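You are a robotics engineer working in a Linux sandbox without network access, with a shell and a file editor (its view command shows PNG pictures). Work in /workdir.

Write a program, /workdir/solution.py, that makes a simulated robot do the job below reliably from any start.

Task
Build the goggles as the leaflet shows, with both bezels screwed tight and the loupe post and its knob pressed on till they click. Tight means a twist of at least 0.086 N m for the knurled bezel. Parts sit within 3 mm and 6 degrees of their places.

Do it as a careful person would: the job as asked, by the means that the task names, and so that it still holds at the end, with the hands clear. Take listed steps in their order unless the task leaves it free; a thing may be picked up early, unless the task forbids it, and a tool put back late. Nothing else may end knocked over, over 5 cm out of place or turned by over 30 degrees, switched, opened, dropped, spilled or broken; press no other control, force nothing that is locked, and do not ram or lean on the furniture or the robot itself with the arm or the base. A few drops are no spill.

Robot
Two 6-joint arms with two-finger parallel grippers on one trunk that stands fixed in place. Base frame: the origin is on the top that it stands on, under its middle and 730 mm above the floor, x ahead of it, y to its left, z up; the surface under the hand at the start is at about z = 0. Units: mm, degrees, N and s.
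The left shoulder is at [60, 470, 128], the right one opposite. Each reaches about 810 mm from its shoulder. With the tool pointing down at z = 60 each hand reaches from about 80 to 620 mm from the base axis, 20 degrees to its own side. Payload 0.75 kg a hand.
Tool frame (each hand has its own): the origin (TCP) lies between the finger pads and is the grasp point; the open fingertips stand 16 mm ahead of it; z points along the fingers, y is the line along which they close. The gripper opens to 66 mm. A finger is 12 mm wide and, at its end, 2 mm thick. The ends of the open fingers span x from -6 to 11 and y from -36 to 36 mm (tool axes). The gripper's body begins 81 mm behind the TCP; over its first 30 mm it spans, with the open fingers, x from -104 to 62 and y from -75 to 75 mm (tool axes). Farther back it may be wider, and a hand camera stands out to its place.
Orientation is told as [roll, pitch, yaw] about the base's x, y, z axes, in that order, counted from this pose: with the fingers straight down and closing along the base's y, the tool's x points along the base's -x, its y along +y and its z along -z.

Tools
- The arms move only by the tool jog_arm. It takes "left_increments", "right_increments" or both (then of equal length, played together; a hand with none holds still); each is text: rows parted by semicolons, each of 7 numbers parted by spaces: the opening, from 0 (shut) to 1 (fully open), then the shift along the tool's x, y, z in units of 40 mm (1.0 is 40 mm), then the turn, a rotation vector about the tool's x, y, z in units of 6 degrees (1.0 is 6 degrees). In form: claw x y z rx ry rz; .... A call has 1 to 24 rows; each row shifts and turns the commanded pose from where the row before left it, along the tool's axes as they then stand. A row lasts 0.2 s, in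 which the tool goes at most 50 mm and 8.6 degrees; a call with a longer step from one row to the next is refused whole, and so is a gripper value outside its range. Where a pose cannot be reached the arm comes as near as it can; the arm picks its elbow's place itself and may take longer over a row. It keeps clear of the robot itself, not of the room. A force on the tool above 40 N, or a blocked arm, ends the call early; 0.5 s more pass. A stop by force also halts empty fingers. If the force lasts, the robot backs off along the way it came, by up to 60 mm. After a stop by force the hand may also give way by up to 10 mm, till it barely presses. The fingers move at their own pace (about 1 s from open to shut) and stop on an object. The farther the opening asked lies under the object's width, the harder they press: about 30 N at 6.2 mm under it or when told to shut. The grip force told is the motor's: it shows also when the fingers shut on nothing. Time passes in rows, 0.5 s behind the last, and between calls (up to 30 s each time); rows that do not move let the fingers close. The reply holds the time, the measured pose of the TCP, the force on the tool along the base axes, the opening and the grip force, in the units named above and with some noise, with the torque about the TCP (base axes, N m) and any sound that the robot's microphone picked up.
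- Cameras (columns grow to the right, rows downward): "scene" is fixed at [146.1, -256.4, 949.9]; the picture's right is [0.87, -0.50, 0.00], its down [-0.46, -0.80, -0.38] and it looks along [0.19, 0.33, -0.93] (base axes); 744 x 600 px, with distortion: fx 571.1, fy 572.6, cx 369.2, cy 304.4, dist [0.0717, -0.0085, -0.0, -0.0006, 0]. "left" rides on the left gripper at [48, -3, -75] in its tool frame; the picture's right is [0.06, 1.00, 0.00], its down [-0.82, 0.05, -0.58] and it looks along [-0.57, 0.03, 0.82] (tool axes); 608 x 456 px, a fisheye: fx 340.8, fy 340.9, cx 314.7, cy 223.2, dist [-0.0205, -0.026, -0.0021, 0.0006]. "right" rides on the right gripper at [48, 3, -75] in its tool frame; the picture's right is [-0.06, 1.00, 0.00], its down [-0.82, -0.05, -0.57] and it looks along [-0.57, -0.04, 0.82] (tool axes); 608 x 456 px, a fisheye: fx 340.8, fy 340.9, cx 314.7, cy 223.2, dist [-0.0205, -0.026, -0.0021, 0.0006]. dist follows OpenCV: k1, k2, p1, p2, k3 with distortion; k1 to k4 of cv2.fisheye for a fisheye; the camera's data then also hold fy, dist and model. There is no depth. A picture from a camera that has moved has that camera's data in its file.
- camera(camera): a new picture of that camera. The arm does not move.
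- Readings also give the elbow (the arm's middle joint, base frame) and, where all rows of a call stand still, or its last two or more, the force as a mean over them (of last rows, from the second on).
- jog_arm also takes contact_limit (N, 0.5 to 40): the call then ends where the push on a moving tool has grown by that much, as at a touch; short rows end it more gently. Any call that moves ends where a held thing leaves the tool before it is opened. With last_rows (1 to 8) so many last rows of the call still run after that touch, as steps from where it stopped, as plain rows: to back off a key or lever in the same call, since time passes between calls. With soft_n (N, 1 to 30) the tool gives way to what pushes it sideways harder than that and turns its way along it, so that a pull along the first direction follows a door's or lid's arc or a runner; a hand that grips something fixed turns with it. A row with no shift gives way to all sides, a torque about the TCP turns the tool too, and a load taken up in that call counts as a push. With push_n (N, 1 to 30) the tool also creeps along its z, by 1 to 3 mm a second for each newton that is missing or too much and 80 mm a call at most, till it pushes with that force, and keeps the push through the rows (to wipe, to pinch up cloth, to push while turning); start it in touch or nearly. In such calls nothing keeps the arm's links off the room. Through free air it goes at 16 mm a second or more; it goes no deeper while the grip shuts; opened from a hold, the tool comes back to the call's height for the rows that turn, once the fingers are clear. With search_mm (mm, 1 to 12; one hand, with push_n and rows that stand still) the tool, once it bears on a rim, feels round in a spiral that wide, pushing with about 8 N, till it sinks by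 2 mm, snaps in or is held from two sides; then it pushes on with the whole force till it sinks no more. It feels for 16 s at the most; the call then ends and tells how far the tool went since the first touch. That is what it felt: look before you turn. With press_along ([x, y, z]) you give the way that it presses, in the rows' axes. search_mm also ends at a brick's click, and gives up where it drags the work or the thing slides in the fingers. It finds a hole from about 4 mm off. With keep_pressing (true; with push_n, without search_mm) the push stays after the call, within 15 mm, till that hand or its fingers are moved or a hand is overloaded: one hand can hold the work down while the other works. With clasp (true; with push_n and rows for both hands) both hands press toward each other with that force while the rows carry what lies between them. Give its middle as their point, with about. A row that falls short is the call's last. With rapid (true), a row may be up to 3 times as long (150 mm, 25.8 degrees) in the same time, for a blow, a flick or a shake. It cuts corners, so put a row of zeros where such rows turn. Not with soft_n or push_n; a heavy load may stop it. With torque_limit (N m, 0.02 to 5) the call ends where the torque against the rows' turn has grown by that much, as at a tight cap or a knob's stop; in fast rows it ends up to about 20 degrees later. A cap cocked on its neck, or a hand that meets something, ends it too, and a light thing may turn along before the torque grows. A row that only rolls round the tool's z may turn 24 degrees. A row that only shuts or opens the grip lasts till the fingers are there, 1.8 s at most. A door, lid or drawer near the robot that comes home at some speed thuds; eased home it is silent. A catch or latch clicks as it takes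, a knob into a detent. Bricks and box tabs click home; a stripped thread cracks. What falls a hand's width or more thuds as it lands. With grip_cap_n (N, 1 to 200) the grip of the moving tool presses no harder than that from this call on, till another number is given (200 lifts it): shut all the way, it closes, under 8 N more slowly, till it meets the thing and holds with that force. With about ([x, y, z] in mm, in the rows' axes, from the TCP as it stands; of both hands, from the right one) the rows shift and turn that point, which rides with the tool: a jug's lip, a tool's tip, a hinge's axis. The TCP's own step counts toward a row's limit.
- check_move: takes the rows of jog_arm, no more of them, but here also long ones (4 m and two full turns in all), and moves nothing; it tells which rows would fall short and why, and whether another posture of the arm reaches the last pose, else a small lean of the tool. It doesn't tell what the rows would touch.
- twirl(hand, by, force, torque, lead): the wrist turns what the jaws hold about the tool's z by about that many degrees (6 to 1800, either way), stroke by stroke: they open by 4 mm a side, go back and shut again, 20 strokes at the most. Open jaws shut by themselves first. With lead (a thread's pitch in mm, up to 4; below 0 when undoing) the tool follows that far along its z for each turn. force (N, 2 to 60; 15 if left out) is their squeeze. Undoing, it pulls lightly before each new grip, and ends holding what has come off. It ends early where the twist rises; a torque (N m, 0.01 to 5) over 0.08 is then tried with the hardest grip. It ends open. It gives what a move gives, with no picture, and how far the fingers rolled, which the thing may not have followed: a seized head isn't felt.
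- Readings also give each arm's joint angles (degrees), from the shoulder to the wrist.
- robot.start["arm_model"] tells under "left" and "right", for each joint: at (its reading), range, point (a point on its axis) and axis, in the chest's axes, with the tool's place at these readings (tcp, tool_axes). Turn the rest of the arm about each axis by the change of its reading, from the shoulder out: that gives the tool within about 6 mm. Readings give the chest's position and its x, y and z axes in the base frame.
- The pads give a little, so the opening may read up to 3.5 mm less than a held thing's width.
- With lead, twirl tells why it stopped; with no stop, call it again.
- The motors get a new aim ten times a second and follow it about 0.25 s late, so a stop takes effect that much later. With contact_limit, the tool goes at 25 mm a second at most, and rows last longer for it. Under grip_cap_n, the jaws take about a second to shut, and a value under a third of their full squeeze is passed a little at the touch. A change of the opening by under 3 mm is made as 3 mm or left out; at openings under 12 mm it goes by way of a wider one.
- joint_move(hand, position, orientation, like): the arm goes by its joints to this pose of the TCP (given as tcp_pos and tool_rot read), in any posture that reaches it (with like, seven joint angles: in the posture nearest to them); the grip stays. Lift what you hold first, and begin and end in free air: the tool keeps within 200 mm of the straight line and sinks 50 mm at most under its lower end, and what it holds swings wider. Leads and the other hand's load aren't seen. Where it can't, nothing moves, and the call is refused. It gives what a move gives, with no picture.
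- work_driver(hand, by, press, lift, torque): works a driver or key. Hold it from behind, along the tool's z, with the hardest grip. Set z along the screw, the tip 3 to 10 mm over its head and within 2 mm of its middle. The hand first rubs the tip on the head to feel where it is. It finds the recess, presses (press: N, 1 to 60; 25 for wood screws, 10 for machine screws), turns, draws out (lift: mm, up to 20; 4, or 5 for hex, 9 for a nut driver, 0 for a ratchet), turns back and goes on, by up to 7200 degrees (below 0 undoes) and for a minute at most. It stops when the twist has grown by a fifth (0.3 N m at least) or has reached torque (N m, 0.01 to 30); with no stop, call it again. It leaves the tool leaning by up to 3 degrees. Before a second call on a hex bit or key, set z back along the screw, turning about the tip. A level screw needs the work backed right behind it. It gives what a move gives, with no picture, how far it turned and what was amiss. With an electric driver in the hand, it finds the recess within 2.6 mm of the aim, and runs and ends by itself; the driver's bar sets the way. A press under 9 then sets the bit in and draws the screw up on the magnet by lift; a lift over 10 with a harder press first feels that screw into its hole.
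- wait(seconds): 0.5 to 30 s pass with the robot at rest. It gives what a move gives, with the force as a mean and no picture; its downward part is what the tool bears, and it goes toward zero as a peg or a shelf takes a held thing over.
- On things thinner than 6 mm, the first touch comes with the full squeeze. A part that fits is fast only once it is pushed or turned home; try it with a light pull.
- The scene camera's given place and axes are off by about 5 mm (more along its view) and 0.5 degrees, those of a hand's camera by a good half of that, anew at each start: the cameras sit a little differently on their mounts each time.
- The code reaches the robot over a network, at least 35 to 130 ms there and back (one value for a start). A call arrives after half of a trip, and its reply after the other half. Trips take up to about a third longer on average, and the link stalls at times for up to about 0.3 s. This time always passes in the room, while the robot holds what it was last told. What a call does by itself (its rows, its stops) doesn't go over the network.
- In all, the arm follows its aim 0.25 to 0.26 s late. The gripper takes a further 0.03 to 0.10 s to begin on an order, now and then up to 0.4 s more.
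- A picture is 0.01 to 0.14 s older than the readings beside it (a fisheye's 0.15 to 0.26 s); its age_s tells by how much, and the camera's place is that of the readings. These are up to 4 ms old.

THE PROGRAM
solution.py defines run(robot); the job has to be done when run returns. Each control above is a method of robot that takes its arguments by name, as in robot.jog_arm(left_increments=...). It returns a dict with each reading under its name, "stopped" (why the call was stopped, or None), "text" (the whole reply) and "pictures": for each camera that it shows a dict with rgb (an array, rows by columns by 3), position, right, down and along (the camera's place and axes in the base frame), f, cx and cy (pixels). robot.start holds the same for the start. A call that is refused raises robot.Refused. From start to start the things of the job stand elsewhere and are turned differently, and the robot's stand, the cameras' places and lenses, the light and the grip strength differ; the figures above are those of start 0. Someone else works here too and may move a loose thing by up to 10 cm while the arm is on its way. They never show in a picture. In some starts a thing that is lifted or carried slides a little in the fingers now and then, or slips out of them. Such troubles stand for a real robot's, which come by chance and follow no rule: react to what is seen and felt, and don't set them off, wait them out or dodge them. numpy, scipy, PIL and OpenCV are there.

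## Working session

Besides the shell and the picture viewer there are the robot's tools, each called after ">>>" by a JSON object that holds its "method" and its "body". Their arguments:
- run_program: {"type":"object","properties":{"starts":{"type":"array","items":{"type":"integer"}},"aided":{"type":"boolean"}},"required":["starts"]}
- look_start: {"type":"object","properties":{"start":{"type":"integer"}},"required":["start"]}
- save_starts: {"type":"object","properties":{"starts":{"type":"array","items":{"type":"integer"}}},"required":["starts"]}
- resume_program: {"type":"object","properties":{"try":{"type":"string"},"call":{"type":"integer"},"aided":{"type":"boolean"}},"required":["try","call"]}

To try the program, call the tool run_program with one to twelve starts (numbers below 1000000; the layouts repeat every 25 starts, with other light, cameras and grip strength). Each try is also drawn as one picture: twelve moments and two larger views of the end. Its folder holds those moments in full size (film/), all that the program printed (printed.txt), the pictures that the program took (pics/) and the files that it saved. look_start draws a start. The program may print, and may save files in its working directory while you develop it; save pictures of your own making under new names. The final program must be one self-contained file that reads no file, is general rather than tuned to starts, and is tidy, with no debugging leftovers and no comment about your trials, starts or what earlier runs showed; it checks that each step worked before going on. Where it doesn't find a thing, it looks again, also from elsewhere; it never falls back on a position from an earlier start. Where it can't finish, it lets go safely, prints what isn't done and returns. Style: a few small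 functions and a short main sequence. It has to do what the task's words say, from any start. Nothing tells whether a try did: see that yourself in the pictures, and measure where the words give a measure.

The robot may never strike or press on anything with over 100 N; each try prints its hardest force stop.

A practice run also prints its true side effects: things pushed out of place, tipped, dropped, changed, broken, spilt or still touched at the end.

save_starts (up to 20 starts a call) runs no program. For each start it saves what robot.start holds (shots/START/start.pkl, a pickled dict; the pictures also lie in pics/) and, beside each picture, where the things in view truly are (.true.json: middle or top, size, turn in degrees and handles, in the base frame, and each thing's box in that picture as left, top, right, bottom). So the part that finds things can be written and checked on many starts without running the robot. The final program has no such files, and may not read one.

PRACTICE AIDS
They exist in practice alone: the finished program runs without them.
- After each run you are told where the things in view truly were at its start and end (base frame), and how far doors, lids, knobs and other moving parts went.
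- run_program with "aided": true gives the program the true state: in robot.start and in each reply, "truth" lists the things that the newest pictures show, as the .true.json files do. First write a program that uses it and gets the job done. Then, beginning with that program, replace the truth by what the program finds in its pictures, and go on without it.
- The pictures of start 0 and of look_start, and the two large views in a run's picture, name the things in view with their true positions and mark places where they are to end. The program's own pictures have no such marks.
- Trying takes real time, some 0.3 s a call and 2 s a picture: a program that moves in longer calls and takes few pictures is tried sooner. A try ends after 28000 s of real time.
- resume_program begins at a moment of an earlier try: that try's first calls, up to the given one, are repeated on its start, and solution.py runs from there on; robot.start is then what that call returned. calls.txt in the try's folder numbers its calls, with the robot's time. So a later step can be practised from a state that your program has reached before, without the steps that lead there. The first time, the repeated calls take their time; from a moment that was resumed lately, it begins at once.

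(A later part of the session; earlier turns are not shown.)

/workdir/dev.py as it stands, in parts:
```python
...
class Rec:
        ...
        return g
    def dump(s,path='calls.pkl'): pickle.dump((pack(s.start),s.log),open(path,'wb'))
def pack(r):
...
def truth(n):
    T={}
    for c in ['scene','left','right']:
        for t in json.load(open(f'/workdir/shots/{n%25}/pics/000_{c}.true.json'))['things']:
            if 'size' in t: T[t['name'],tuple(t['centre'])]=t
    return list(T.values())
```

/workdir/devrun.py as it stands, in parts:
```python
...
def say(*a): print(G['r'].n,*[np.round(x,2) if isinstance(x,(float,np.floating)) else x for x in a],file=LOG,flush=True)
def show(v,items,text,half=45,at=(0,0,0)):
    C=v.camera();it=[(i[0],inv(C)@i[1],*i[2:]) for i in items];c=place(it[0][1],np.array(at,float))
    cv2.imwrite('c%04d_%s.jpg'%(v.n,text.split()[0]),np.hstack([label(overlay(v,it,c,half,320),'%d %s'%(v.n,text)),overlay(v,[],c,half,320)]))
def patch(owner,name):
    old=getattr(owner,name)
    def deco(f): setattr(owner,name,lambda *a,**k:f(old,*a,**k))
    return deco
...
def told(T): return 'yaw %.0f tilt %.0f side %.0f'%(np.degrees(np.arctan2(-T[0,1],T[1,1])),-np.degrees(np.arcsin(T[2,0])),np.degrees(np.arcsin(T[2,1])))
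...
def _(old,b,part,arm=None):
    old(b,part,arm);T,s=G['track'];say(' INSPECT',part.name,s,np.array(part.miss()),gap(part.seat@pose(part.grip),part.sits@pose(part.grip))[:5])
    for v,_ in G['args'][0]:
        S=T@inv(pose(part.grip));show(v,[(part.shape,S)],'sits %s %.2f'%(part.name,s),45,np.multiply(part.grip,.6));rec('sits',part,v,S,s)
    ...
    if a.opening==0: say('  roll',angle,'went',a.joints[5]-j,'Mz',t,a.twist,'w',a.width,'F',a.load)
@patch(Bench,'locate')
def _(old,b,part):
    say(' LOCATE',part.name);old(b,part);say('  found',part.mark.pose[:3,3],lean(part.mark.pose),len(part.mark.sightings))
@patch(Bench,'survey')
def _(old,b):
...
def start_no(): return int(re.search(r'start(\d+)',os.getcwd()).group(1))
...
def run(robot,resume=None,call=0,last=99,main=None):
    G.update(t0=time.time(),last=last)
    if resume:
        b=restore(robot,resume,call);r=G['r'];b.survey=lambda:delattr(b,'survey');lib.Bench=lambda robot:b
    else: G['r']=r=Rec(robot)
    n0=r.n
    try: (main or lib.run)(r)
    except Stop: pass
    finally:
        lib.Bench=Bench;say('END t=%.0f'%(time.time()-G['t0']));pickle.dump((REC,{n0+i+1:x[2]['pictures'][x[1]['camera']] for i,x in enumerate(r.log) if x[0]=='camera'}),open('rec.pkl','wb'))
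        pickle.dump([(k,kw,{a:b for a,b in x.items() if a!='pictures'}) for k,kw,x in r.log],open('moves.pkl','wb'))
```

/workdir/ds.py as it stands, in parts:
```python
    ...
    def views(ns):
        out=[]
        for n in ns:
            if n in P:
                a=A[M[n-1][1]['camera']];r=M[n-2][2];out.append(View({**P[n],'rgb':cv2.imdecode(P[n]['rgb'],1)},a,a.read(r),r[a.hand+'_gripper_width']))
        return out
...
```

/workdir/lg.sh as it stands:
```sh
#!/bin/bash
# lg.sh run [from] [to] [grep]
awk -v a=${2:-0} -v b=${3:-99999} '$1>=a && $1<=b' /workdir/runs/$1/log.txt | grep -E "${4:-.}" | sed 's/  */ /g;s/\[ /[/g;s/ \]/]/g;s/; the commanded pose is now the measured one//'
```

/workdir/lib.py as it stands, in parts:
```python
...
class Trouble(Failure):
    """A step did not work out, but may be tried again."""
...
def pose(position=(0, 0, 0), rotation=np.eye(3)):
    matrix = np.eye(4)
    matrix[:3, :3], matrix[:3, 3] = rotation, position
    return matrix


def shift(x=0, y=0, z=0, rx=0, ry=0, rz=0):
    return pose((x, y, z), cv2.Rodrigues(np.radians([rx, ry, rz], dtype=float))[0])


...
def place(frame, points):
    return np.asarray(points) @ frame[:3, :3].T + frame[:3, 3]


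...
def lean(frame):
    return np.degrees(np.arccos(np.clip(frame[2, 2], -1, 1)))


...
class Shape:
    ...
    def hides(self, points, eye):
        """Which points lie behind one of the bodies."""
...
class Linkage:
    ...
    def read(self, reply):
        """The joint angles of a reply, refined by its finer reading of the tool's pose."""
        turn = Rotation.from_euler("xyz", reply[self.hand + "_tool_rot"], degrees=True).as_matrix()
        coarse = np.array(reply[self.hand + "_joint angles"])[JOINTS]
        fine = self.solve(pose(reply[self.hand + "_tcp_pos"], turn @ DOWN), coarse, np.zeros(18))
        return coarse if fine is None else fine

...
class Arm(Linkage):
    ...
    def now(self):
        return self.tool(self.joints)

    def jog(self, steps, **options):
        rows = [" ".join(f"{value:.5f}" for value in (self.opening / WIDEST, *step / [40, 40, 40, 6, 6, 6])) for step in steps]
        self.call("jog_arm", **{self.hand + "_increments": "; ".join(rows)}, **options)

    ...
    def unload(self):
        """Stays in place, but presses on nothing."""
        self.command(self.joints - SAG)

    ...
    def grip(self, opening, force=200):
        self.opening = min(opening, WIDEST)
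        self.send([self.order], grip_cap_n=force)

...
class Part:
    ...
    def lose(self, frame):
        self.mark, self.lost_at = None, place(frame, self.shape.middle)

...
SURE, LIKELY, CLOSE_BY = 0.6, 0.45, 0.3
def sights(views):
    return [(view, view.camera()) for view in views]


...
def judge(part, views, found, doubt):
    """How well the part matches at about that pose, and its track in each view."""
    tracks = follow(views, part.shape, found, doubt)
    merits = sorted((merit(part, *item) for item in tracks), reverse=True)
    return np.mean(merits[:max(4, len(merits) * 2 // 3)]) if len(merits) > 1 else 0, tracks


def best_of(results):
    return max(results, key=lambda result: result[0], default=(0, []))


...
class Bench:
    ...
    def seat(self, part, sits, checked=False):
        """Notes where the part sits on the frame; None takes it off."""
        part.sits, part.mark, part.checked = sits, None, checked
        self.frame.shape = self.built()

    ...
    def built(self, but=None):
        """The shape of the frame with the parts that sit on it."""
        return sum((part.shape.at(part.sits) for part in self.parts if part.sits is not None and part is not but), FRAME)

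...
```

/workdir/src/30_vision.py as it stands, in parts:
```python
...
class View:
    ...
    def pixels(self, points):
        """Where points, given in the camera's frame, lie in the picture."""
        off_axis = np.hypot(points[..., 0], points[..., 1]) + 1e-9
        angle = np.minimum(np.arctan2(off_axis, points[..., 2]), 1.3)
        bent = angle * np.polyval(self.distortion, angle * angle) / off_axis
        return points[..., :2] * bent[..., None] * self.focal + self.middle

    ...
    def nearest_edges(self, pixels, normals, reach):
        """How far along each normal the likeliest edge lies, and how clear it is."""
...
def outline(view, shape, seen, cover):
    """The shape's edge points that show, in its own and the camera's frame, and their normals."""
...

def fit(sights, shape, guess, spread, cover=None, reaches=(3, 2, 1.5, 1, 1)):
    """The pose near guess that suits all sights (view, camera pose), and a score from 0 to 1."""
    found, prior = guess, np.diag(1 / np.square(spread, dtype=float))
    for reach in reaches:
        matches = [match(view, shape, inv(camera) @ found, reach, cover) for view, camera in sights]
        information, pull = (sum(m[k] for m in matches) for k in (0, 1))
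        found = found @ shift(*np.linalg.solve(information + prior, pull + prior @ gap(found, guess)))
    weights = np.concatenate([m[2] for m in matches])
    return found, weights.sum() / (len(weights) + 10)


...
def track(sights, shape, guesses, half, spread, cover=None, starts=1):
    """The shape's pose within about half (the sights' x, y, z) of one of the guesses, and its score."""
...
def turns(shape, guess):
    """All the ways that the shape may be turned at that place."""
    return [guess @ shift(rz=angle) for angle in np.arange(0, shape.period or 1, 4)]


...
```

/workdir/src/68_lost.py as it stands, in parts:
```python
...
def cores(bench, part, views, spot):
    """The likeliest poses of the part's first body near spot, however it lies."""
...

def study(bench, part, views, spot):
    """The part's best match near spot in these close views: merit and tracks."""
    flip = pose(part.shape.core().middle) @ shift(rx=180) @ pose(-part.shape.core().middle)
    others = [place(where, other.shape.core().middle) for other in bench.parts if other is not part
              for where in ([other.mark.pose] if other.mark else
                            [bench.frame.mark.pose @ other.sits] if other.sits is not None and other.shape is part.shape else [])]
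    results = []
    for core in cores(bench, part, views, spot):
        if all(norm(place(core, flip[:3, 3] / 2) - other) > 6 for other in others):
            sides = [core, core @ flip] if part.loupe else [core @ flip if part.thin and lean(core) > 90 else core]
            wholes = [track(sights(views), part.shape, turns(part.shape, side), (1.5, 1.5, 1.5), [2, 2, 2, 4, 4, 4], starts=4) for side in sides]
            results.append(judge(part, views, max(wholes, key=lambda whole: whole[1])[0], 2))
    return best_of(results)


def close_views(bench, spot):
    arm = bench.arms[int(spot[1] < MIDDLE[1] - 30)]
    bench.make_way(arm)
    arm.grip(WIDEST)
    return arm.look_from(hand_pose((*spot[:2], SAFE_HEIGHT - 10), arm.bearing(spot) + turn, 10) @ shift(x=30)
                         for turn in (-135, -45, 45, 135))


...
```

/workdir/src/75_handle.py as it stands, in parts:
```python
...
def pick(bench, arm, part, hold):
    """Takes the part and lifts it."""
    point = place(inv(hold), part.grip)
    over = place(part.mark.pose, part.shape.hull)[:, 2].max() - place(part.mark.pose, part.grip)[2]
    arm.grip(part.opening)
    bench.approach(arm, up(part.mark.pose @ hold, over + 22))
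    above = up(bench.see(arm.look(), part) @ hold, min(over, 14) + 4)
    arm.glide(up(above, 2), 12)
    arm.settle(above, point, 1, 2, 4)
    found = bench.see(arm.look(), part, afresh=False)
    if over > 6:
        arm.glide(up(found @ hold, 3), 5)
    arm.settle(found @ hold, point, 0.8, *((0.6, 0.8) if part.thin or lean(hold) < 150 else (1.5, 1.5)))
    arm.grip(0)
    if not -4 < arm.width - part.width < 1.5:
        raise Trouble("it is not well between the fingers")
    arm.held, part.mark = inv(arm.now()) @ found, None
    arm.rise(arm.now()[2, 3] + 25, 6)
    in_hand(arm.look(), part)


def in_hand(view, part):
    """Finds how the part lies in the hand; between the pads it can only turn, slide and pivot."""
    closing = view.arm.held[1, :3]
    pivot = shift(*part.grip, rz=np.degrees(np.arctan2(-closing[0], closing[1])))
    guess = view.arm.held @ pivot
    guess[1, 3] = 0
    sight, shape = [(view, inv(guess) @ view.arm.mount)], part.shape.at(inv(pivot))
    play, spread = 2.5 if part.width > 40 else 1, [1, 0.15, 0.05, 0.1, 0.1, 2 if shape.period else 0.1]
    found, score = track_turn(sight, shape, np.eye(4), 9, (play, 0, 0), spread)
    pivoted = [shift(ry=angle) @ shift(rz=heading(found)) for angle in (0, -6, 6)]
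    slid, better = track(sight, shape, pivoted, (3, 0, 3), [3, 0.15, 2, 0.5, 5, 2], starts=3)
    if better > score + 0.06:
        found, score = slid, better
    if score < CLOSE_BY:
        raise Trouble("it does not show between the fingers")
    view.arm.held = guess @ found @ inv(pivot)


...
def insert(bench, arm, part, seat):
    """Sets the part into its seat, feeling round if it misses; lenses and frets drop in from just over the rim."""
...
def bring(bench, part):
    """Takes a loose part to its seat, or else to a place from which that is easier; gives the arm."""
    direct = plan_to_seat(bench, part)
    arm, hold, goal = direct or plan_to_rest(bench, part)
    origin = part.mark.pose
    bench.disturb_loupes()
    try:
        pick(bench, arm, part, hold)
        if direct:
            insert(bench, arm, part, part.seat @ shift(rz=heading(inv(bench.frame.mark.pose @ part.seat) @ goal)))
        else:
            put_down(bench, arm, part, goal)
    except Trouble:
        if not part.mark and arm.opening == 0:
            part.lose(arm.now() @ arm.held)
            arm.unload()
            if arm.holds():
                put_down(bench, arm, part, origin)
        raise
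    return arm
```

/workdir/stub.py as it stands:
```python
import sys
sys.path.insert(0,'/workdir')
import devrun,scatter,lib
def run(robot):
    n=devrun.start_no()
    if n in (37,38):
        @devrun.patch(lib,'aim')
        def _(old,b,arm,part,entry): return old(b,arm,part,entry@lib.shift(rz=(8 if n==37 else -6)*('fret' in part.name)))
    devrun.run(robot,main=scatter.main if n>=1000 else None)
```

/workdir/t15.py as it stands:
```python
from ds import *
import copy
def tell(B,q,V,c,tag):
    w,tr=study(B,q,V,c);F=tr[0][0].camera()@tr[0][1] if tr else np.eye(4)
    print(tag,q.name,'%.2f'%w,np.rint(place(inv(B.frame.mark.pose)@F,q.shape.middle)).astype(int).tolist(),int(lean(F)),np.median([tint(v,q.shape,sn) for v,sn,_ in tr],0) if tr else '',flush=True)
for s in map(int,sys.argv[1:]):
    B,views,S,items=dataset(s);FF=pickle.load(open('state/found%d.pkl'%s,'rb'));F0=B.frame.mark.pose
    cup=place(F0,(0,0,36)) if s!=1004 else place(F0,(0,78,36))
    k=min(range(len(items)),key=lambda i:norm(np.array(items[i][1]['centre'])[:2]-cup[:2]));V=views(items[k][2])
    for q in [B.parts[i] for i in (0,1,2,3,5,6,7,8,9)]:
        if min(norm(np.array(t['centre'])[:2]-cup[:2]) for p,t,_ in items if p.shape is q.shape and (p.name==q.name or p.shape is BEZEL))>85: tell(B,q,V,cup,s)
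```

```bash
cd /workdir; export OMP_NUM_THREADS=1 OPENBLAS_NUM_THREADS=1; python - <<'P'
def sub(f,a,b,n=1):
    s=open('src/'+f).read(); assert s.count(a)==n,(f,a,s.count(a)); open('src/'+f,'w').write(s.replace(a,b))
sub('30_vision.py','''def fit(sights''','''def shows_through(sights, shape, found, behind, where):
    """How clearly those edges of the shape behind (at the pose where) show that the shape found should hide."""
    weights = []
    for view, camera in sights:
        points, spots, normals = outline(view, behind, inv(camera) @ where, None)
        hidden = shape.hides(place(inv(found) @ where, points), place(inv(found), camera[:3, 3]))
        if hidden.any():
            weights.extend(view.nearest_edges(view.pixels(spots[hidden]), normals[hidden], 1)[1])
    return np.sum(weights) / (len(weights) + 30 * len(sights))


def fit(sights''')
s=open('src/68_lost.py').read()
a=s.index('def study(');b=s.index('def close_views')
s=s[:a]+'''def whole(part, views, core):
    """The part's pose, given that of its first body; a flat body looks the same from both sides."""
    middle = part.shape.core().middle
    flipped = core @ pose(middle) @ shift(rx=180) @ pose(-middle)
    sides = [core, flipped] if part.loupe else [flipped if part.thin and lean(core) > 90 else core]
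    tracks = [track(sights(views), part.shape, turns(part.shape, side), (1.5, 1.5, 1.5), [2, 2, 2, 4, 4, 4], starts=4) for side in sides]
    return max(tracks, key=lambda result: result[1])[0]


def taken(bench, part, point):
    """Whether another part, which this one could be taken for, is known to lie at that point."""
    others = [(other, other.mark.pose) for other in bench.parts if other.mark]
    others += [(other, bench.frame.mark.pose @ other.sits) for other in bench.parts if other.sits is not None and other.shape is part.shape]
    return any(norm(place(where, other.shape.core().middle) - point) < 6 for other, where in others)


def study(bench, part, views, spot):
    """The part's best match near spot in these close views: merit and tracks."""
    frame, results = bench.frame, []
    for core in cores(bench, part, views, spot):
        if not taken(bench, part, place(core, part.shape.core().middle)):
            found = whole(part, views, core)
            worth, tracks = judge(part, views, found, 2)
            results.append((worth - 0.8 * max(0, shows_through(sights(views), part.shape, found, frame.shape, frame.mark.pose) - 0.3), tracks))
    return best_of(results)


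'''+s[b:]
open('src/68_lost.py','w').write(s)
sub('80_finish.py','''    if score < CLOSE_BY:
        bench.seat(part, None)''','''    if score < CLOSE_BY or shows_through(sights(views), part.shape, frame @ found, bench.built(part), frame) > 0.5:
        bench.seat(part, None)''')
sub('75_handle.py','''    if not -4 < arm.width - part.width < 1.5:
''','''    if not -4 < arm.width - part.width < 1.5:
        part.lose(found)
''')
sub('75_handle.py','''        if not part.mark and arm.opening == 0:
''','''        if arm.held is not None and arm.opening == 0:
''')
sub('75_handle.py','''    origin = part.mark.pose
''','''    origin, arm.held = part.mark.pose, None
''')
s=open('devrun.py').read()
a=s.index("@patch(Bench,'locate')");b=s.index("@patch(Bench,'survey')")
s=s[:a]+'''@patch(lib,'locate')
def _(old,b,part):
    say(' LOCATE',part.name,part.lost_at);old(b,part);T=part.mark.pose if part.mark else b.frame.mark.pose@part.sits
    say('  found',place(T,part.shape.middle),lean(T),'loose' if part.mark else 'CAUGHT',G['r'].truth(part))
@patch(lib,'study')
def _(old,b,part,views,spot):
    t=time.time();w,tr=old(b,part,views,spot);F=tr[0][0].camera()@tr[0][1] if tr else pose(spot)
    say('  study',spot,'->',w,place(F,part.shape.middle),lean(F),'%.0fs'%(time.time()-t))
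    for v in views[:2]: show(v,[(part.shape,F)],'study %s %.2f'%(part.name,w),60,part.shape.middle)
    return w,tr
@patch(Bench,'search')
def _(old,b,part,views,doubt,levels=None):
    w,tr=old(b,part,views,doubt,levels)
    if 'b' in G: say('  search',w,tr and place(tr[0][0].camera()@tr[0][1],part.shape.middle))
    return w,tr
@patch(lib,'shows_through')
def _(old,*a):
    G['thru']=o=old(*a);return o
'''+s[b:]
s=s.replace("say(' INSPECT',part.name,s,","say(' INSPECT',part.name,s,'thru',G['thru'],").replace("G.update(t0=time.time(),last=last)","G.clear();G.update(t0=time.time(),last=last)")
open('devrun.py','w').write(s)
s=open('dev.py').read()
s=s.replace("    def dump(s,","""    def truth(s,part):
        for k,kw,x in s.log[::-1][:12]:
            t=x.get('truth') or []
            T=[(t['centre'],t.get('tilt')) for t in (t['things'] if isinstance(t,dict) else t) if 'size' in t and t['name'].endswith(part.name.replace('left ','').replace('right ',''))]
            if T: return T
    def dump(s,""")
open('dev.py','w').write(s)
P
./build.sh; cat > drops.py <<'P'
"""dev: lets each chosen part fall once, at a random moment of its way"""
from devrun import *
D={}
@patch(lib,'bring')
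def _(old,b,part):
    k=b.parts.index(part)
    if k in D['todo'] and part.mark and lean(part.mark.pose)<30: D['todo'].remove(k);D['at']=D['rng'].choice([1,2,2,2,3,3,4]);D['n']=0
    try: return old(b,part)
    finally: D['at']=None
@patch(Arm,'call')
def _(old,a,name,**k):
    key=a.hand+'_increments'
    if D.get('at') and name=='jog_arm' and a.opening==0 and a.held is not None and a.width>2:
        rows=k[key].split('; ');way=sum(40*norm(np.array(r.split()[1:4],float)) for r in rows)
        across=abs(a.told(a.order)[:2,3]-a.now()[:2,3]).max()>30;D['n']+=way>5 and (D['n']!=1 or across)
        if way>5 and D['n']==D['at']:
            i=D['rng'].integers(max(1,len(rows)-1));D['at']=None
            k[key]='; '.join(rows[:i+1]+['%.4f '%min(1,(a.width+7)/66)+r.split(' ',1)[1] for r in (rows+['0 0 0 0 0 0 0']*2)[i+1:i+3]])
            old(a,name,**k);a.unload();say('DROP phase',D['n'],'at',a.now()[:3,3]);a.width=0
            a.grip(0) if D['n']==2 else None
            a.width=0;a.holds=lambda:delattr(a,'holds');raise Trouble('dropped')
    old(a,name,**k)
def setup(parts): D.update(todo=set(parts),rng=np.random.default_rng(start_no()),at=None)
P
cat > solution.py <<'P'
import sys
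sys.path.insert(0,'/workdir')
import devrun,drops
def run(robot):
    n=devrun.start_no()
    drops.setup([k for k in range(10) if (k+n)%2==0] if n>=2000 else [])
    devrun.run(robot)
P
cp solution.py stub.py; (python t15.py 1004 1003 > p1.out 2>&1 &  python t15.py 1005 1007 > p2.out 2>&1; wait); cat p1.out p2.out | grep -E "lens|bezel|post|rror"
```

```text
1004 green lens 0.35 [2, 81, 40] 2 [ 0.21 -0.46]
1004 right bezel 0.32 [-2, 75, 28] 176 [ 0.13 -0.51]
1004 loupe post 0.29 [-27, 53, 12] 75 [ 0.04 -0.12]
1003 green lens 0.25 [0, 1, 36] 3 [ 0.25 -0.48]
1003 orange lens 0.39 [4, 0, 26] 9 [ 0.11 -0.03]
1003 right bezel 0.36 [-3, -2, 25] 8 [ 0.09 -0.42]
1005 right bezel 0.20 [0, 1, 26] 5 [ 0.11 -0.44]
1005 loupe post 0.43 [-4, 38, 50] 51 [ 0.07 -0.19]
1007 green lens 0.33 [16, 35, 35] 39 [ 0.04 -0.01]
1007 orange lens 0.34 [0, -1, 32] 1 [ 0.22 -0.22]
1007 loupe post 0.34 [12, -27, 36] 149 [ 0.14 -0.16]
```

>>> {"method": "run_program", "body": {"starts": [2000,2001,2002,2003,2004,2005], "aided": true}}

```text
start 2000: the program ran to its end; ended at 1174 s after 821 calls; force stops 0; side effects: none; picture: runs/038_start2000/film.png
truly, at the start (base frame, mm): goggle frame middle [325.0, 50.0, 27.0], turned -90.0 degrees; green lens middle [350.0, -165.0, 21.0], turned -90.0 degrees; orange lens middle [415.0, 220.0, 21.0], turned -90.0 degrees; copper cog fret middle [415.0, -110.0, 21.0], turned -90.0 degrees; silver cross fret middle [350.0, 265.0, 21.0], turned -90.0 degrees; large loupe middle [436.0, 65.0, 15.0], turned -70.0 degrees; small loupe middle [484.0, 271.0, 15.0], turned -150.0 degrees; knurled bezel middle [193.0, 255.0, 12.0], turned -153.0 degrees; knurled bezel middle [209.0, -144.0, 15.0], turned 116.0 degrees; loupe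 post middle [440.0, -35.0, 40.0], turned -90.0 degrees; copper knob middle [452.0, -202.0, 17.0], turned 168.0 degrees; beige project board middle [370.0, 50.0, 10.0], turned -90.0 degrees; goggles leaflet middle [646.0, 50.0, 133.0], turned -89.0 degrees
truly, at the end (base frame, mm): goggle frame middle [326.0, 50.0, 27.0], turned -91.0 degrees; green lens middle [327.0, 89.0, 41.0], turned -72.0 degrees; orange lens middle [326.0, 11.0, 41.0], turned -116.0 degrees; copper cog fret middle [290.0, 52.0, 11.0], turned -101.0 degrees; silver cross fret middle [350.0, 265.0, 21.0], turned -90.0 degrees; large loupe middle [436.0, 65.0, 15.0], turned -70.0 degrees; small loupe middle [462.0, 319.0, 15.0], turned -151.0 degrees; knurled bezel middle [193.0, 255.0, 12.0], turned -153.0 degrees; knurled bezel middle [209.0, -144.0, 15.0], turned 116.0 degrees; loupe post middle [440.0, -35.0, 40.0], turned -90.0 degrees; copper knob middle [452.0, -202.0, 17.0], turned 168.0 degrees
green lens: dropped
green lens: stopped in row 5 (left hand): the held thing left the tool; the commanded pose is now the measured one
orange lens: stopped in row 5 (left hand): the held thing left the tool; the commanded pose is now the measured one
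cog fret: dropped
cog fret: stopped in row 5 (left hand): the held thing left the tool; the commanded pose is now the measured one
cog fret: stopped (left hand): the held thing left the tool; the commanded pose is now the measured one
cog fret: the left hand meets something
cog fret: the left hand meets something
cog fret: the left hand meets something
cog fret: the left hand meets something
cog fret: the left hand meets something
cog fret: the left hand meets something
cog fret: the left hand meets something
cog fret: the left hand meets something
the cog fret cannot be fitted
Not done: cog fret, cross fret, left bezel, right bezel, loupe post, large loupe, small loupe, knob

start 2001: the program ran to its end; ended at 665 s after 577 calls; force stops 0; side effects: none; picture: runs/038_start2001/film.png
truly, at the start (base frame, mm): goggle frame middle [325.0, 50.0, 27.0], turned -90.0 degrees; green lens middle [350.0, -165.0, 21.0], turned -90.0 degrees; orange lens middle [415.0, 220.0, 21.0], turned -90.0 degrees; copper cog fret middle [415.0, -110.0, 21.0], turned -90.0 degrees; silver cross fret middle [350.0, 265.0, 21.0], turned -90.0 degrees; large loupe middle [436.0, 65.0, 15.0], turned -70.0 degrees; small loupe middle [444.0, 292.0, 15.0], turned 11.0 degrees; knurled bezel middle [77.0, 150.0, 6.0], turned -73.0 degrees; knurled bezel middle [259.0, -207.0, 15.0], turned 50.0 degrees; loupe post middle [440.0, -35.0, 40.0], turned -90.0 degrees; copper knob middle [211.0, -118.0, 17.0], turned -135.0 degrees; beige project board middle [370.0, 50.0, 10.0], turned -90.0 degrees; goggles leaflet middle [642.0, 69.0, 133.0], turned -90.0 degrees
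truly, at the end (base frame, mm): goggle frame middle [325.0, 50.0, 27.0], turned -90.0 degrees; green lens middle [326.0, 89.0, 41.0], turned -89.0 degrees; orange lens middle [325.0, 11.0, 41.0], turned -116.0 degrees; copper cog fret middle [325.0, 89.0, 44.0], turned -90.0 degrees; silver cross fret middle [350.0, 192.0, 13.0], turned -99.0 degrees; large loupe middle [436.0, 65.0, 15.0], turned -70.0 degrees; small loupe middle [444.0, 291.0, 15.0], turned 11.0 degrees; knurled bezel middle [77.0, 150.0, 6.0], turned -73.0 degrees; knurled bezel middle [259.0, -207.0, 15.0], turned 50.0 degrees; loupe post middle [440.0, -35.0, 40.0], turned -90.0 degrees; copper knob middle [211.0, -118.0, 17.0], turned -135.0 degrees
orange lens: dropped
cross fret: dropped
cross fret: the left hand meets something
cross fret: the left hand meets something
cross fret: the left hand meets something
cross fret: the left hand meets something
cross fret: the left hand meets something
cross fret: the left hand meets something
cross fret: the left hand meets something
cross fret: it is not well between the fingers
cross fret: it is not well between the fingers
cross fret: it is not well between the fingers
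cross fret: it is not well between the fingers
the cross fret cannot be fitted
Not done: cross fret, left bezel, right bezel, loupe post, large loupe, small loupe, knob

start 2002: the program ran to its end; ended at 1518 s after 1070 calls; force stops 0; side effects: none; picture: runs/038_start2002/film.png
truly, at the start (base frame, mm): goggle frame middle [325.0, 50.0, 27.0], turned -90.0 degrees; green lens middle [350.0, -165.0, 21.0], turned -90.0 degrees; orange lens middle [415.0, 220.0, 21.0], turned -90.0 degrees; copper cog fret middle [415.0, -110.0, 21.0], turned -90.0 degrees; silver cross fret middle [350.0, 265.0, 21.0], turned -90.0 degrees; large loupe middle [455.0, 37.0, 15.0], turned -3.0 degrees; small loupe middle [479.0, -111.0, 15.0], turned -110.0 degrees; knurled bezel middle [275.0, 225.0, 15.0], turned -90.0 degrees; knurled bezel middle [241.0, -208.0, 15.0], turned -128.0 degrees; loupe post middle [440.0, -35.0, 40.0], turned -90.0 degrees; copper knob middle [485.0, -177.0, 17.0], turned -17.0 degrees; beige project board middle [370.0, 50.0, 10.0], turned -90.0 degrees; goggles leaflet middle [640.0, 50.0, 133.0], turned -90.0 degrees
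truly, at the end (base frame, mm): goggle frame middle [325.0, 51.0, 27.0], turned -91.0 degrees; green lens middle [326.0, 90.0, 41.0], turned -92.0 degrees; orange lens middle [325.0, 11.0, 41.0], turned -115.0 degrees; copper cog fret middle [326.0, 90.0, 44.0], turned -89.0 degrees; silver cross fret middle [325.0, 11.0, 44.0], turned -91.0 degrees; large loupe middle [334.0, -3.0, 56.0], turned -62.0 degrees; small loupe middle [363.0, -9.0, 69.0], turned -135.0 degrees; knurled bezel middle [326.0, 90.0, 43.0], turned -109.0 degrees; knurled bezel middle [325.0, 12.0, 43.0], turned -148.0 degrees; loupe post middle [346.0, -27.0, 54.0], turned -89.0 degrees; copper knob middle [346.0, -27.0, 83.0], turned 37.0 degrees
truly, parts that move: light switch rocker turns from -7 (shut) to 7 (open) degrees: 7 at the start, 7 to 7 on the way, 7 at the end
green lens: dropped
cog fret: dropped
left bezel: dropped
loupe post: dropped
loupe post: the loupe post is not where it was
loupe post: the left arm refused a move: it found no way there; nothing moved
small loupe: dropped
The goggles are built.

start 2003: the program ran to its end; ended at 1065 s after 796 calls; force stops 0; side effects: none; picture: runs/038_start2003/film.png
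truly, at the start (base frame, mm): goggle frame middle [325.0, 33.0, 27.0], turned -90.0 degrees; green lens middle [350.0, -182.0, 21.0], turned -90.0 degrees; orange lens middle [415.0, 203.0, 21.0], turned -90.0 degrees; copper cog fret middle [415.0, -127.0, 21.0], turned -90.0 degrees; silver cross fret middle [350.0, 248.0, 21.0], turned -90.0 degrees; large loupe middle [449.0, 49.0, 15.0], turned -74.0 degrees; small loupe middle [331.0, 322.0, 15.0], turned -77.0 degrees; knurled bezel middle [250.0, 250.0, 15.0], turned 171.0 degrees; knurled bezel middle [130.0, -92.0, 6.0], turned 135.0 degrees; loupe post middle [440.0, -52.0, 40.0], turned -90.0 degrees; copper knob middle [244.0, -211.0, 17.0], turned -10.0 degrees; beige project board middle [370.0, 33.0, 10.0], turned -90.0 degrees; goggles leaflet middle [648.0, 30.0, 133.0], turned -89.0 degrees
truly, at the end (base frame, mm): goggle frame middle [327.0, 35.0, 27.0], turned -89.0 degrees; green lens middle [327.0, 73.0, 41.0], turned -77.0 degrees; orange lens middle [328.0, -4.0, 41.0], turned -113.0 degrees; copper cog fret middle [327.0, 74.0, 44.0], turned -89.0 degrees; silver cross fret middle [328.0, -4.0, 44.0], turned -89.0 degrees; large loupe middle [337.0, -19.0, 56.0], turned -58.0 degrees; small loupe middle [368.0, -24.0, 69.0], turned -133.0 degrees; knurled bezel middle [326.0, 74.0, 43.0], turned 142.0 degrees; knurled bezel middle [328.0, -4.0, 43.0], turned 143.0 degrees; loupe post middle [351.0, -42.0, 54.0], turned -82.0 degrees; copper knob middle [351.0, -42.0, 83.0], turned -9.0 degrees
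cross fret: dropped
right bezel: dropped
large loupe: dropped
The goggles are built.

start 2004: the program ran to its end; ended at 3019 s after 2390 calls; force stops 0; side effects: none; picture: runs/038_start2004/film.png
truly, at the start (base frame, mm): goggle frame middle [325.0, 50.0, 27.0], turned -90.0 degrees; green lens middle [350.0, -165.0, 21.0], turned -90.0 degrees; orange lens middle [415.0, 220.0, 21.0], turned -90.0 degrees; copper cog fret middle [415.0, -110.0, 21.0], turned -90.0 degrees; silver cross fret middle [350.0, 265.0, 21.0], turned -90.0 degrees; large loupe middle [436.0, 65.0, 15.0], turned -70.0 degrees; small loupe middle [509.0, 184.0, 15.0], turned -101.0 degrees; knurled bezel middle [196.0, 249.0, 13.0], turned -38.0 degrees; knurled bezel middle [203.0, -181.0, 15.0], turned -42.0 degrees; loupe post middle [440.0, -35.0, 40.0], turned -90.0 degrees; copper knob middle [302.0, -230.0, 17.0], turned -104.0 degrees; beige project board middle [370.0, 50.0, 10.0], turned -90.0 degrees; goggles leaflet middle [644.0, 109.0, 133.0], turned -91.0 degrees
truly, at the end (base frame, mm): goggle frame middle [323.0, 48.0, 27.0], turned -92.0 degrees; green lens middle [324.0, 87.0, 41.0], turned -83.0 degrees; orange lens middle [322.0, 9.0, 41.0], turned -117.0 degrees; copper cog fret middle [324.0, 87.0, 44.0], turned -91.0 degrees; silver cross fret middle [321.0, 9.0, 44.0], turned -92.0 degrees; large loupe middle [329.0, -6.0, 56.0], turned -62.0 degrees; small loupe middle [360.0, -13.0, 81.0], turned -137.0 degrees; knurled bezel middle [324.0, 87.0, 43.0], turned 25.0 degrees; knurled bezel middle [321.0, 9.0, 43.0], turned 0.0 degrees; loupe post middle [342.0, -29.0, 54.0], turned -88.0 degrees; copper knob middle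 [302.0, -230.0, 17.0], turned -104.0 degrees
truly, parts that move: light switch rocker turns from -7 (shut) to 7 (open) degrees: 7 at the start, 7 to 7 on the way, 7 at the end
green lens: dropped
cog fret: dropped
left bezel: dropped
loupe post: dropped
large loupe: the large loupe is not where it was
small loupe: dropped
small loupe: the left arm cannot reach there
small loupe: the left arm cannot reach there
the large loupe cannot be fitted
Not done: large loupe, small loupe, knob

start 2005: the program ran to its end; ended at 1478 s after 1544 calls; force stops 0; side effects: none; picture: runs/038_start2005/film.png
truly, at the start (base frame, mm): goggle frame middle [325.0, 50.0, 27.0], turned -90.0 degrees; green lens middle [350.0, -165.0, 21.0], turned -90.0 degrees; orange lens middle [415.0, 220.0, 21.0], turned -90.0 degrees; copper cog fret middle [415.0, -110.0, 21.0], turned -90.0 degrees; silver cross fret middle [350.0, 265.0, 21.0], turned -90.0 degrees; large loupe middle [436.0, 65.0, 15.0], turned -70.0 degrees; small loupe middle [473.0, 191.0, 15.0], turned 102.0 degrees; knurled bezel middle [192.0, 248.0, 12.0], turned 109.0 degrees; knurled bezel middle [182.0, -125.0, 11.0], turned 104.0 degrees; loupe post middle [440.0, -35.0, 40.0], turned -90.0 degrees; copper knob middle [488.0, 37.0, 17.0], turned 97.0 degrees; beige project board middle [370.0, 50.0, 10.0], turned -90.0 degrees; goggles leaflet middle [640.0, 50.0, 133.0], turned -90.0 degrees
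truly, at the end (base frame, mm): goggle frame middle [306.0, 3.0, 27.0], turned -82.0 degrees; green lens middle [302.0, 43.0, 44.0], turned -63.0 degrees; orange lens middle [415.0, 220.0, 21.0], turned -90.0 degrees; copper cog fret middle [415.0, -110.0, 21.0], turned -90.0 degrees; silver cross fret middle [350.0, 265.0, 21.0], turned -90.0 degrees; large loupe middle [436.0, 65.0, 15.0], turned -70.0 degrees; knurled bezel middle [192.0, 248.0, 12.0], turned 109.0 degrees; knurled bezel middle [182.0, -125.0, 11.0], turned 104.0 degrees; loupe post middle [440.0, -35.0, 40.0], turned -90.0 degrees; copper knob middle [488.0, 37.0, 17.0], turned 97.0 degrees
the green lens cannot be fitted
Not done: green lens, orange lens, cog fret, cross fret, left bezel, right bezel, loupe post, large loupe, small loupe, knob
```

```bash
cd /workdir; ./lg.sh 038_start2005 0 260 | cut -c1-170 | head -48
```

```text
50 survey frame [322 13 9] green l [349 -164 19] orange [411 222 19] cog fre [413 -107 19] cross f [345 267 19] left be [189 249 7] right b [182 -124 6] loupe p [438 -32 
50 [-1.02 -0.37 -0.37 2.36 2.33 -0.59] [-0.42 -0.09 0.19 3.07 -0.98 3.97]
50 == 0 green lens t=223
50 plan green lens lean 0>0 ('right', 'hold 20', ['yaw 27 tilt 20 side 0', 'yaw 60 tilt 20 side 0']) 1s
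56 see green lens 0.71 moved [-1.28 0.62 0.05 -0.04 -0.13 2.94] own [0.01 -0.07 0.79 0.19 -1.69]
58 settle 1 [0.97 -0.09 2.02] ang [0.05 -0.12 0.12] F 1.9
60 see green lens 0.75 moved [0.13 0.06 0.04 -0.06 0.02 -1.59] own [-0.05 0.06 0.46 -0.5 0.15]
73 settle 13 [0.02 -0.73 -0.72] ang [-1.86 -1.62 -1.15] F 0.2
77 inhand 0.74 w 45.8 [1.04 0.31 1.3 0.64 1.46 -0.] at [4.07 -0.03 15.44]
82 inhand 0.8 w 45.8 [-0.13 -0.01 -0. 0.04 0.02 -0.] at [4.19 0.02 15.39]
82 see frame 0.38 moved [-0.46 0.39 0.02 0.07 -0.04 0.06] own [6.06 -1.08 0.13 -0.35 -1.29]
85 settle 2 [-0.01 0.18 -0.3] ang [-0.18 0.05 -0.11] F 3.3
93 see frame 0.38 moved [-0.16 -0.29 0.1 -0.05 -0.05 -0.24] own [6.27 -1.27 -0.62 -0.08 -0.63]
93 see frame 0.47 moved [0.05 0.18 0.06 0.01 0.02 0.08] own [0.17 -0.46 -0.83 -0.42 0.35]
93 INSPECT green lens 0.68 thru 0.09 [2.4 4.12 10.82 0.] [1.16 2.1 4.12 10.39 -3.01]
93 PINCH (np.float64(0.0), np.float64(78.0), 37.5) 156.95 60 46.6
100 see frame 0.41 moved [1.24 0.12 -0.11 -0. -0.05 0.17] own [0.07 -0.98 -1.48 0.21 0.21]
113 settle 12 [0.29 0.34 0.04] ang [-0.12 -0.04 -0.22] F -0.8
122 see frame 0.47 moved [-0.13 -1.51 0.01 -0. 0.02 0.05] own [-0. -0.04 0.64 -0.68 0.11]
122 see frame 0.49 moved [0.02 0.01 -0.05 0.01 0. -0.03] own [-0.04 -0.08 -0.23 0.2 0.04]
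122 INSPECT green lens 0.66 thru 0.21 [2.01 6.5 1.46 0.] [0.59 1.92 6.5 -0.8 1.22]
122 PINCH (np.float64(0.0), np.float64(78.0), 37.5) 168.29 60 46.6
128 see frame 0.5 moved [-0.22 0.13 -0.06 -0.02 -0.01 0.06] own [-0.07 -0.03 -0.05 -0.15 0.22]
142 settle 13 [-0.46 0.04 -0.59] ang [-0.25 0.12 -0.17] F -0.6
151 see frame 0.51 moved [0.04 -0.7 0.04 -0. -0.01 0.03] own [-0.22 0.68 1.03 -0.13 0.36]
151 see frame 0.48 moved [-0.1 0. -0.03 0.03 0.02 -0.07] own [-0.11 -0.58 -0.54 0.11 0.14]
151 INSPECT green lens 0.69 thru 0.17 [2.62 4.21 8.1 0.] [0.71 2.52 4.21 7.9 -1.8]
151 PINCH (np.float64(0.0), np.float64(78.0), 37.5) 165.3 60 46.6
157 see frame 0.47 moved [-0.09 0.04 0.04 -0.03 -0.02 0.02] own [0.08 -0.66 -0.77 -0.41 0.01]
161 settle 3 [-0.28 -0.05 0.35] ang [0.1 -0. -0.17] F 1.6
170 see frame 0.48 moved [-0.79 -7.12 -0.03 0.02 0.03 0.63] own [7.1 0.26 -0.01 -0.13 0.16]
170 see frame 0.49 moved [-0.06 -0.11 0.04 0.02 0.02 -0.05] own [-0.02 0.04 0.36 0.12 -0.05]
170 INSPECT green lens 0.73 thru 0.19 [2.8 3.28 9. 0.] [0.9 2.65 3.28 7.98 -4.15]
170 PINCH (np.float64(0.0), np.float64(78.0), 37.5) 157.95 60 46.6
176 see frame 0.45 moved [0.06 0.02 0.05 -0.04 -0.03 0.02] own [0.21 -0.52 -0.61 0.15 -0.3]
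187 settle 10 [0.11 0.29 0.24] ang [-0.29 0.19 -0.3] F 0.6
196 see frame 0.49 moved [-0.12 -0.74 -0.04 0. -0.02 0.11] own [0. -0.21 -0.06 -0.37 0.08]
196 see frame 0.48 moved [-0.14 -0.13 -0.01 0.01 0.02 -0.04] own [-0.21 -0.58 -0.34 0.14 0.27]
196 INSPECT green lens 0.78 thru 0.18 [2.8 3.1 9.46 0.] [1.17 2.54 3.1 8.07 -4.93]
196 not done green lens
196 == 0 green lens t=487
206 see frame 0.53 moved [0.11 0.15 0.03 -0.01 -0.01 -0.05] own [0.03 -0.19 -0.11 0.11 0.01]
206 see frame 0.54 moved [-0.05 -0.01 -0.06 -0.03 -0.01 0.06] own [-0.16 0.33 0.29 0.06 -0.04]
206 INSPECT green lens 0.84 thru 0.1 [2.82 2.84 9.99 0.] [1.32 2.5 2.84 8.06 -5.9]
206 PINCH (np.float64(0.0), np.float64(78.0), 37.5) 148.87 60 46.6
212 see frame 0.41 moved [-0.06 0.14 0.04 0.04 0. -0.01] own [-0.23 0.66 1.92 -0.72 -0.26]
217 settle 4 [-0.31 0.18 0.49] ang [0.07 0.2 -0.1] F 0.9
226 see frame 0.46 moved [-0.16 -0.7 -0. -0. 0.01 0.03] own [0.12 -0.55 -0.17 -0.74 0.02]
```

```bash
cd /workdir; cat cs.py; python cs.py 038_start2005 c0082_see c0087 c0090 c0093 c0091 c0170_see c0196_sits c0206_sits; ls runs/038_start2005/c0[01]* | xargs -n1 basename | tr '\n' ' '; grep -h "see frame" runs/03[5-8]_start*/log.txt | awk '{print $4}' | sort -n | awk '{a[NR]=$1} END{print a[1],a[int(NR*.02)],a[int(NR*.1)],a[int(NR*.5)],a[int(NR*.9)]}'; for r in runs/038*; do grep "see frame" $r/log.txt | head -12 | awk '{printf "%s ",$4}'; echo; done
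```

```text
import sys,glob,cv2
sys.path.insert(0,'/workdir')
from dev import sheet
d=sys.argv[1];F=[f for p in sys.argv[2:] for f in sorted(glob.glob('/workdir/runs/%s/c%s*.jpg'%(d,p if '*' in p or '[' in p else p.zfill(4))))]
sheet([cv2.imread(f) for f in F],3 if len(F)>4 else 2)
c0056_see.jpg c0060_see.jpg c0077_held.jpg c0082_held.jpg c0082_see.jpg c0090_see.jpg c0090_sits.jpg c0093_see.jpg c0093_sits.jpg c0100_see.jpg c0119_see.jpg c0119_sits.jpg c0122_see.jpg c0122_sits.jpg c0128_see.jpg c0148_see.jpg c0148_sits.jpg c0151_see.jpg c0151_sits.jpg c0157_see.jpg c0167_see.jpg c0167_sits.jpg c0170_see.jpg c0170_sits.jpg c0176_see.jpg c0193_see.jpg c0193_sits.jpg c0196_see.jpg c0196_sits.jpg 0.32 0.35 0.4 0.63 0.74
0.44 0.5 0.5 0.57 0.52 0.43 
0.36 0.43 0.45 0.56 0.53 0.43 0.57 0.38 0.46 
0.5 0.5 0.55 0.53 0.39 0.39 0.47 0.47 0.45 0.43 0.46 0.35 
0.4 0.45 0.52 0.52 0.52 0.41 0.36 0.44 0.54 0.49 0.39 0.52 
0.52 0.52 0.46 0.51 0.51 0.54 0.53 0.44 0.46 0.5 0.49 0.5 
0.38 0.38 0.47 0.41 0.47 0.49 0.5 0.51 0.48 0.47 0.48 0.49 Traceback (most recent call last):
  File "/workdir/cs.py", line 5, in <module>
    sheet([cv2.imread(f) for f in F],3 if len(F)>4 else 2)
    ~~~~~^^^^^^^^^^^^^^^^^^^^^^^^^^^^^^^^^^^^^^^^^^^^^^^^^
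  File "/workdir/dev.py", line 21, in sheet
    cv2.imwrite(path,np.vstack([np.hstack(ims[i:i+cols]) for i in range(0,len(ims),cols)]))
                     ~~~~~~~~~^^^^^^^^^^^^^^^^^^^^^^^^^^^^^^^^^^^^^^^^^^^^^^^^^^^^^^^^^^^^
    return _nx.concatenate(arrs, 0, dtype=dtype, casting=casting)
           ~~~~~~~~~~~~~~~^^^^^^^^^^^^^^^^^^^^^^^^^^^^^^^^^^^^^^^
ValueError: need at least one array to concatenate
```

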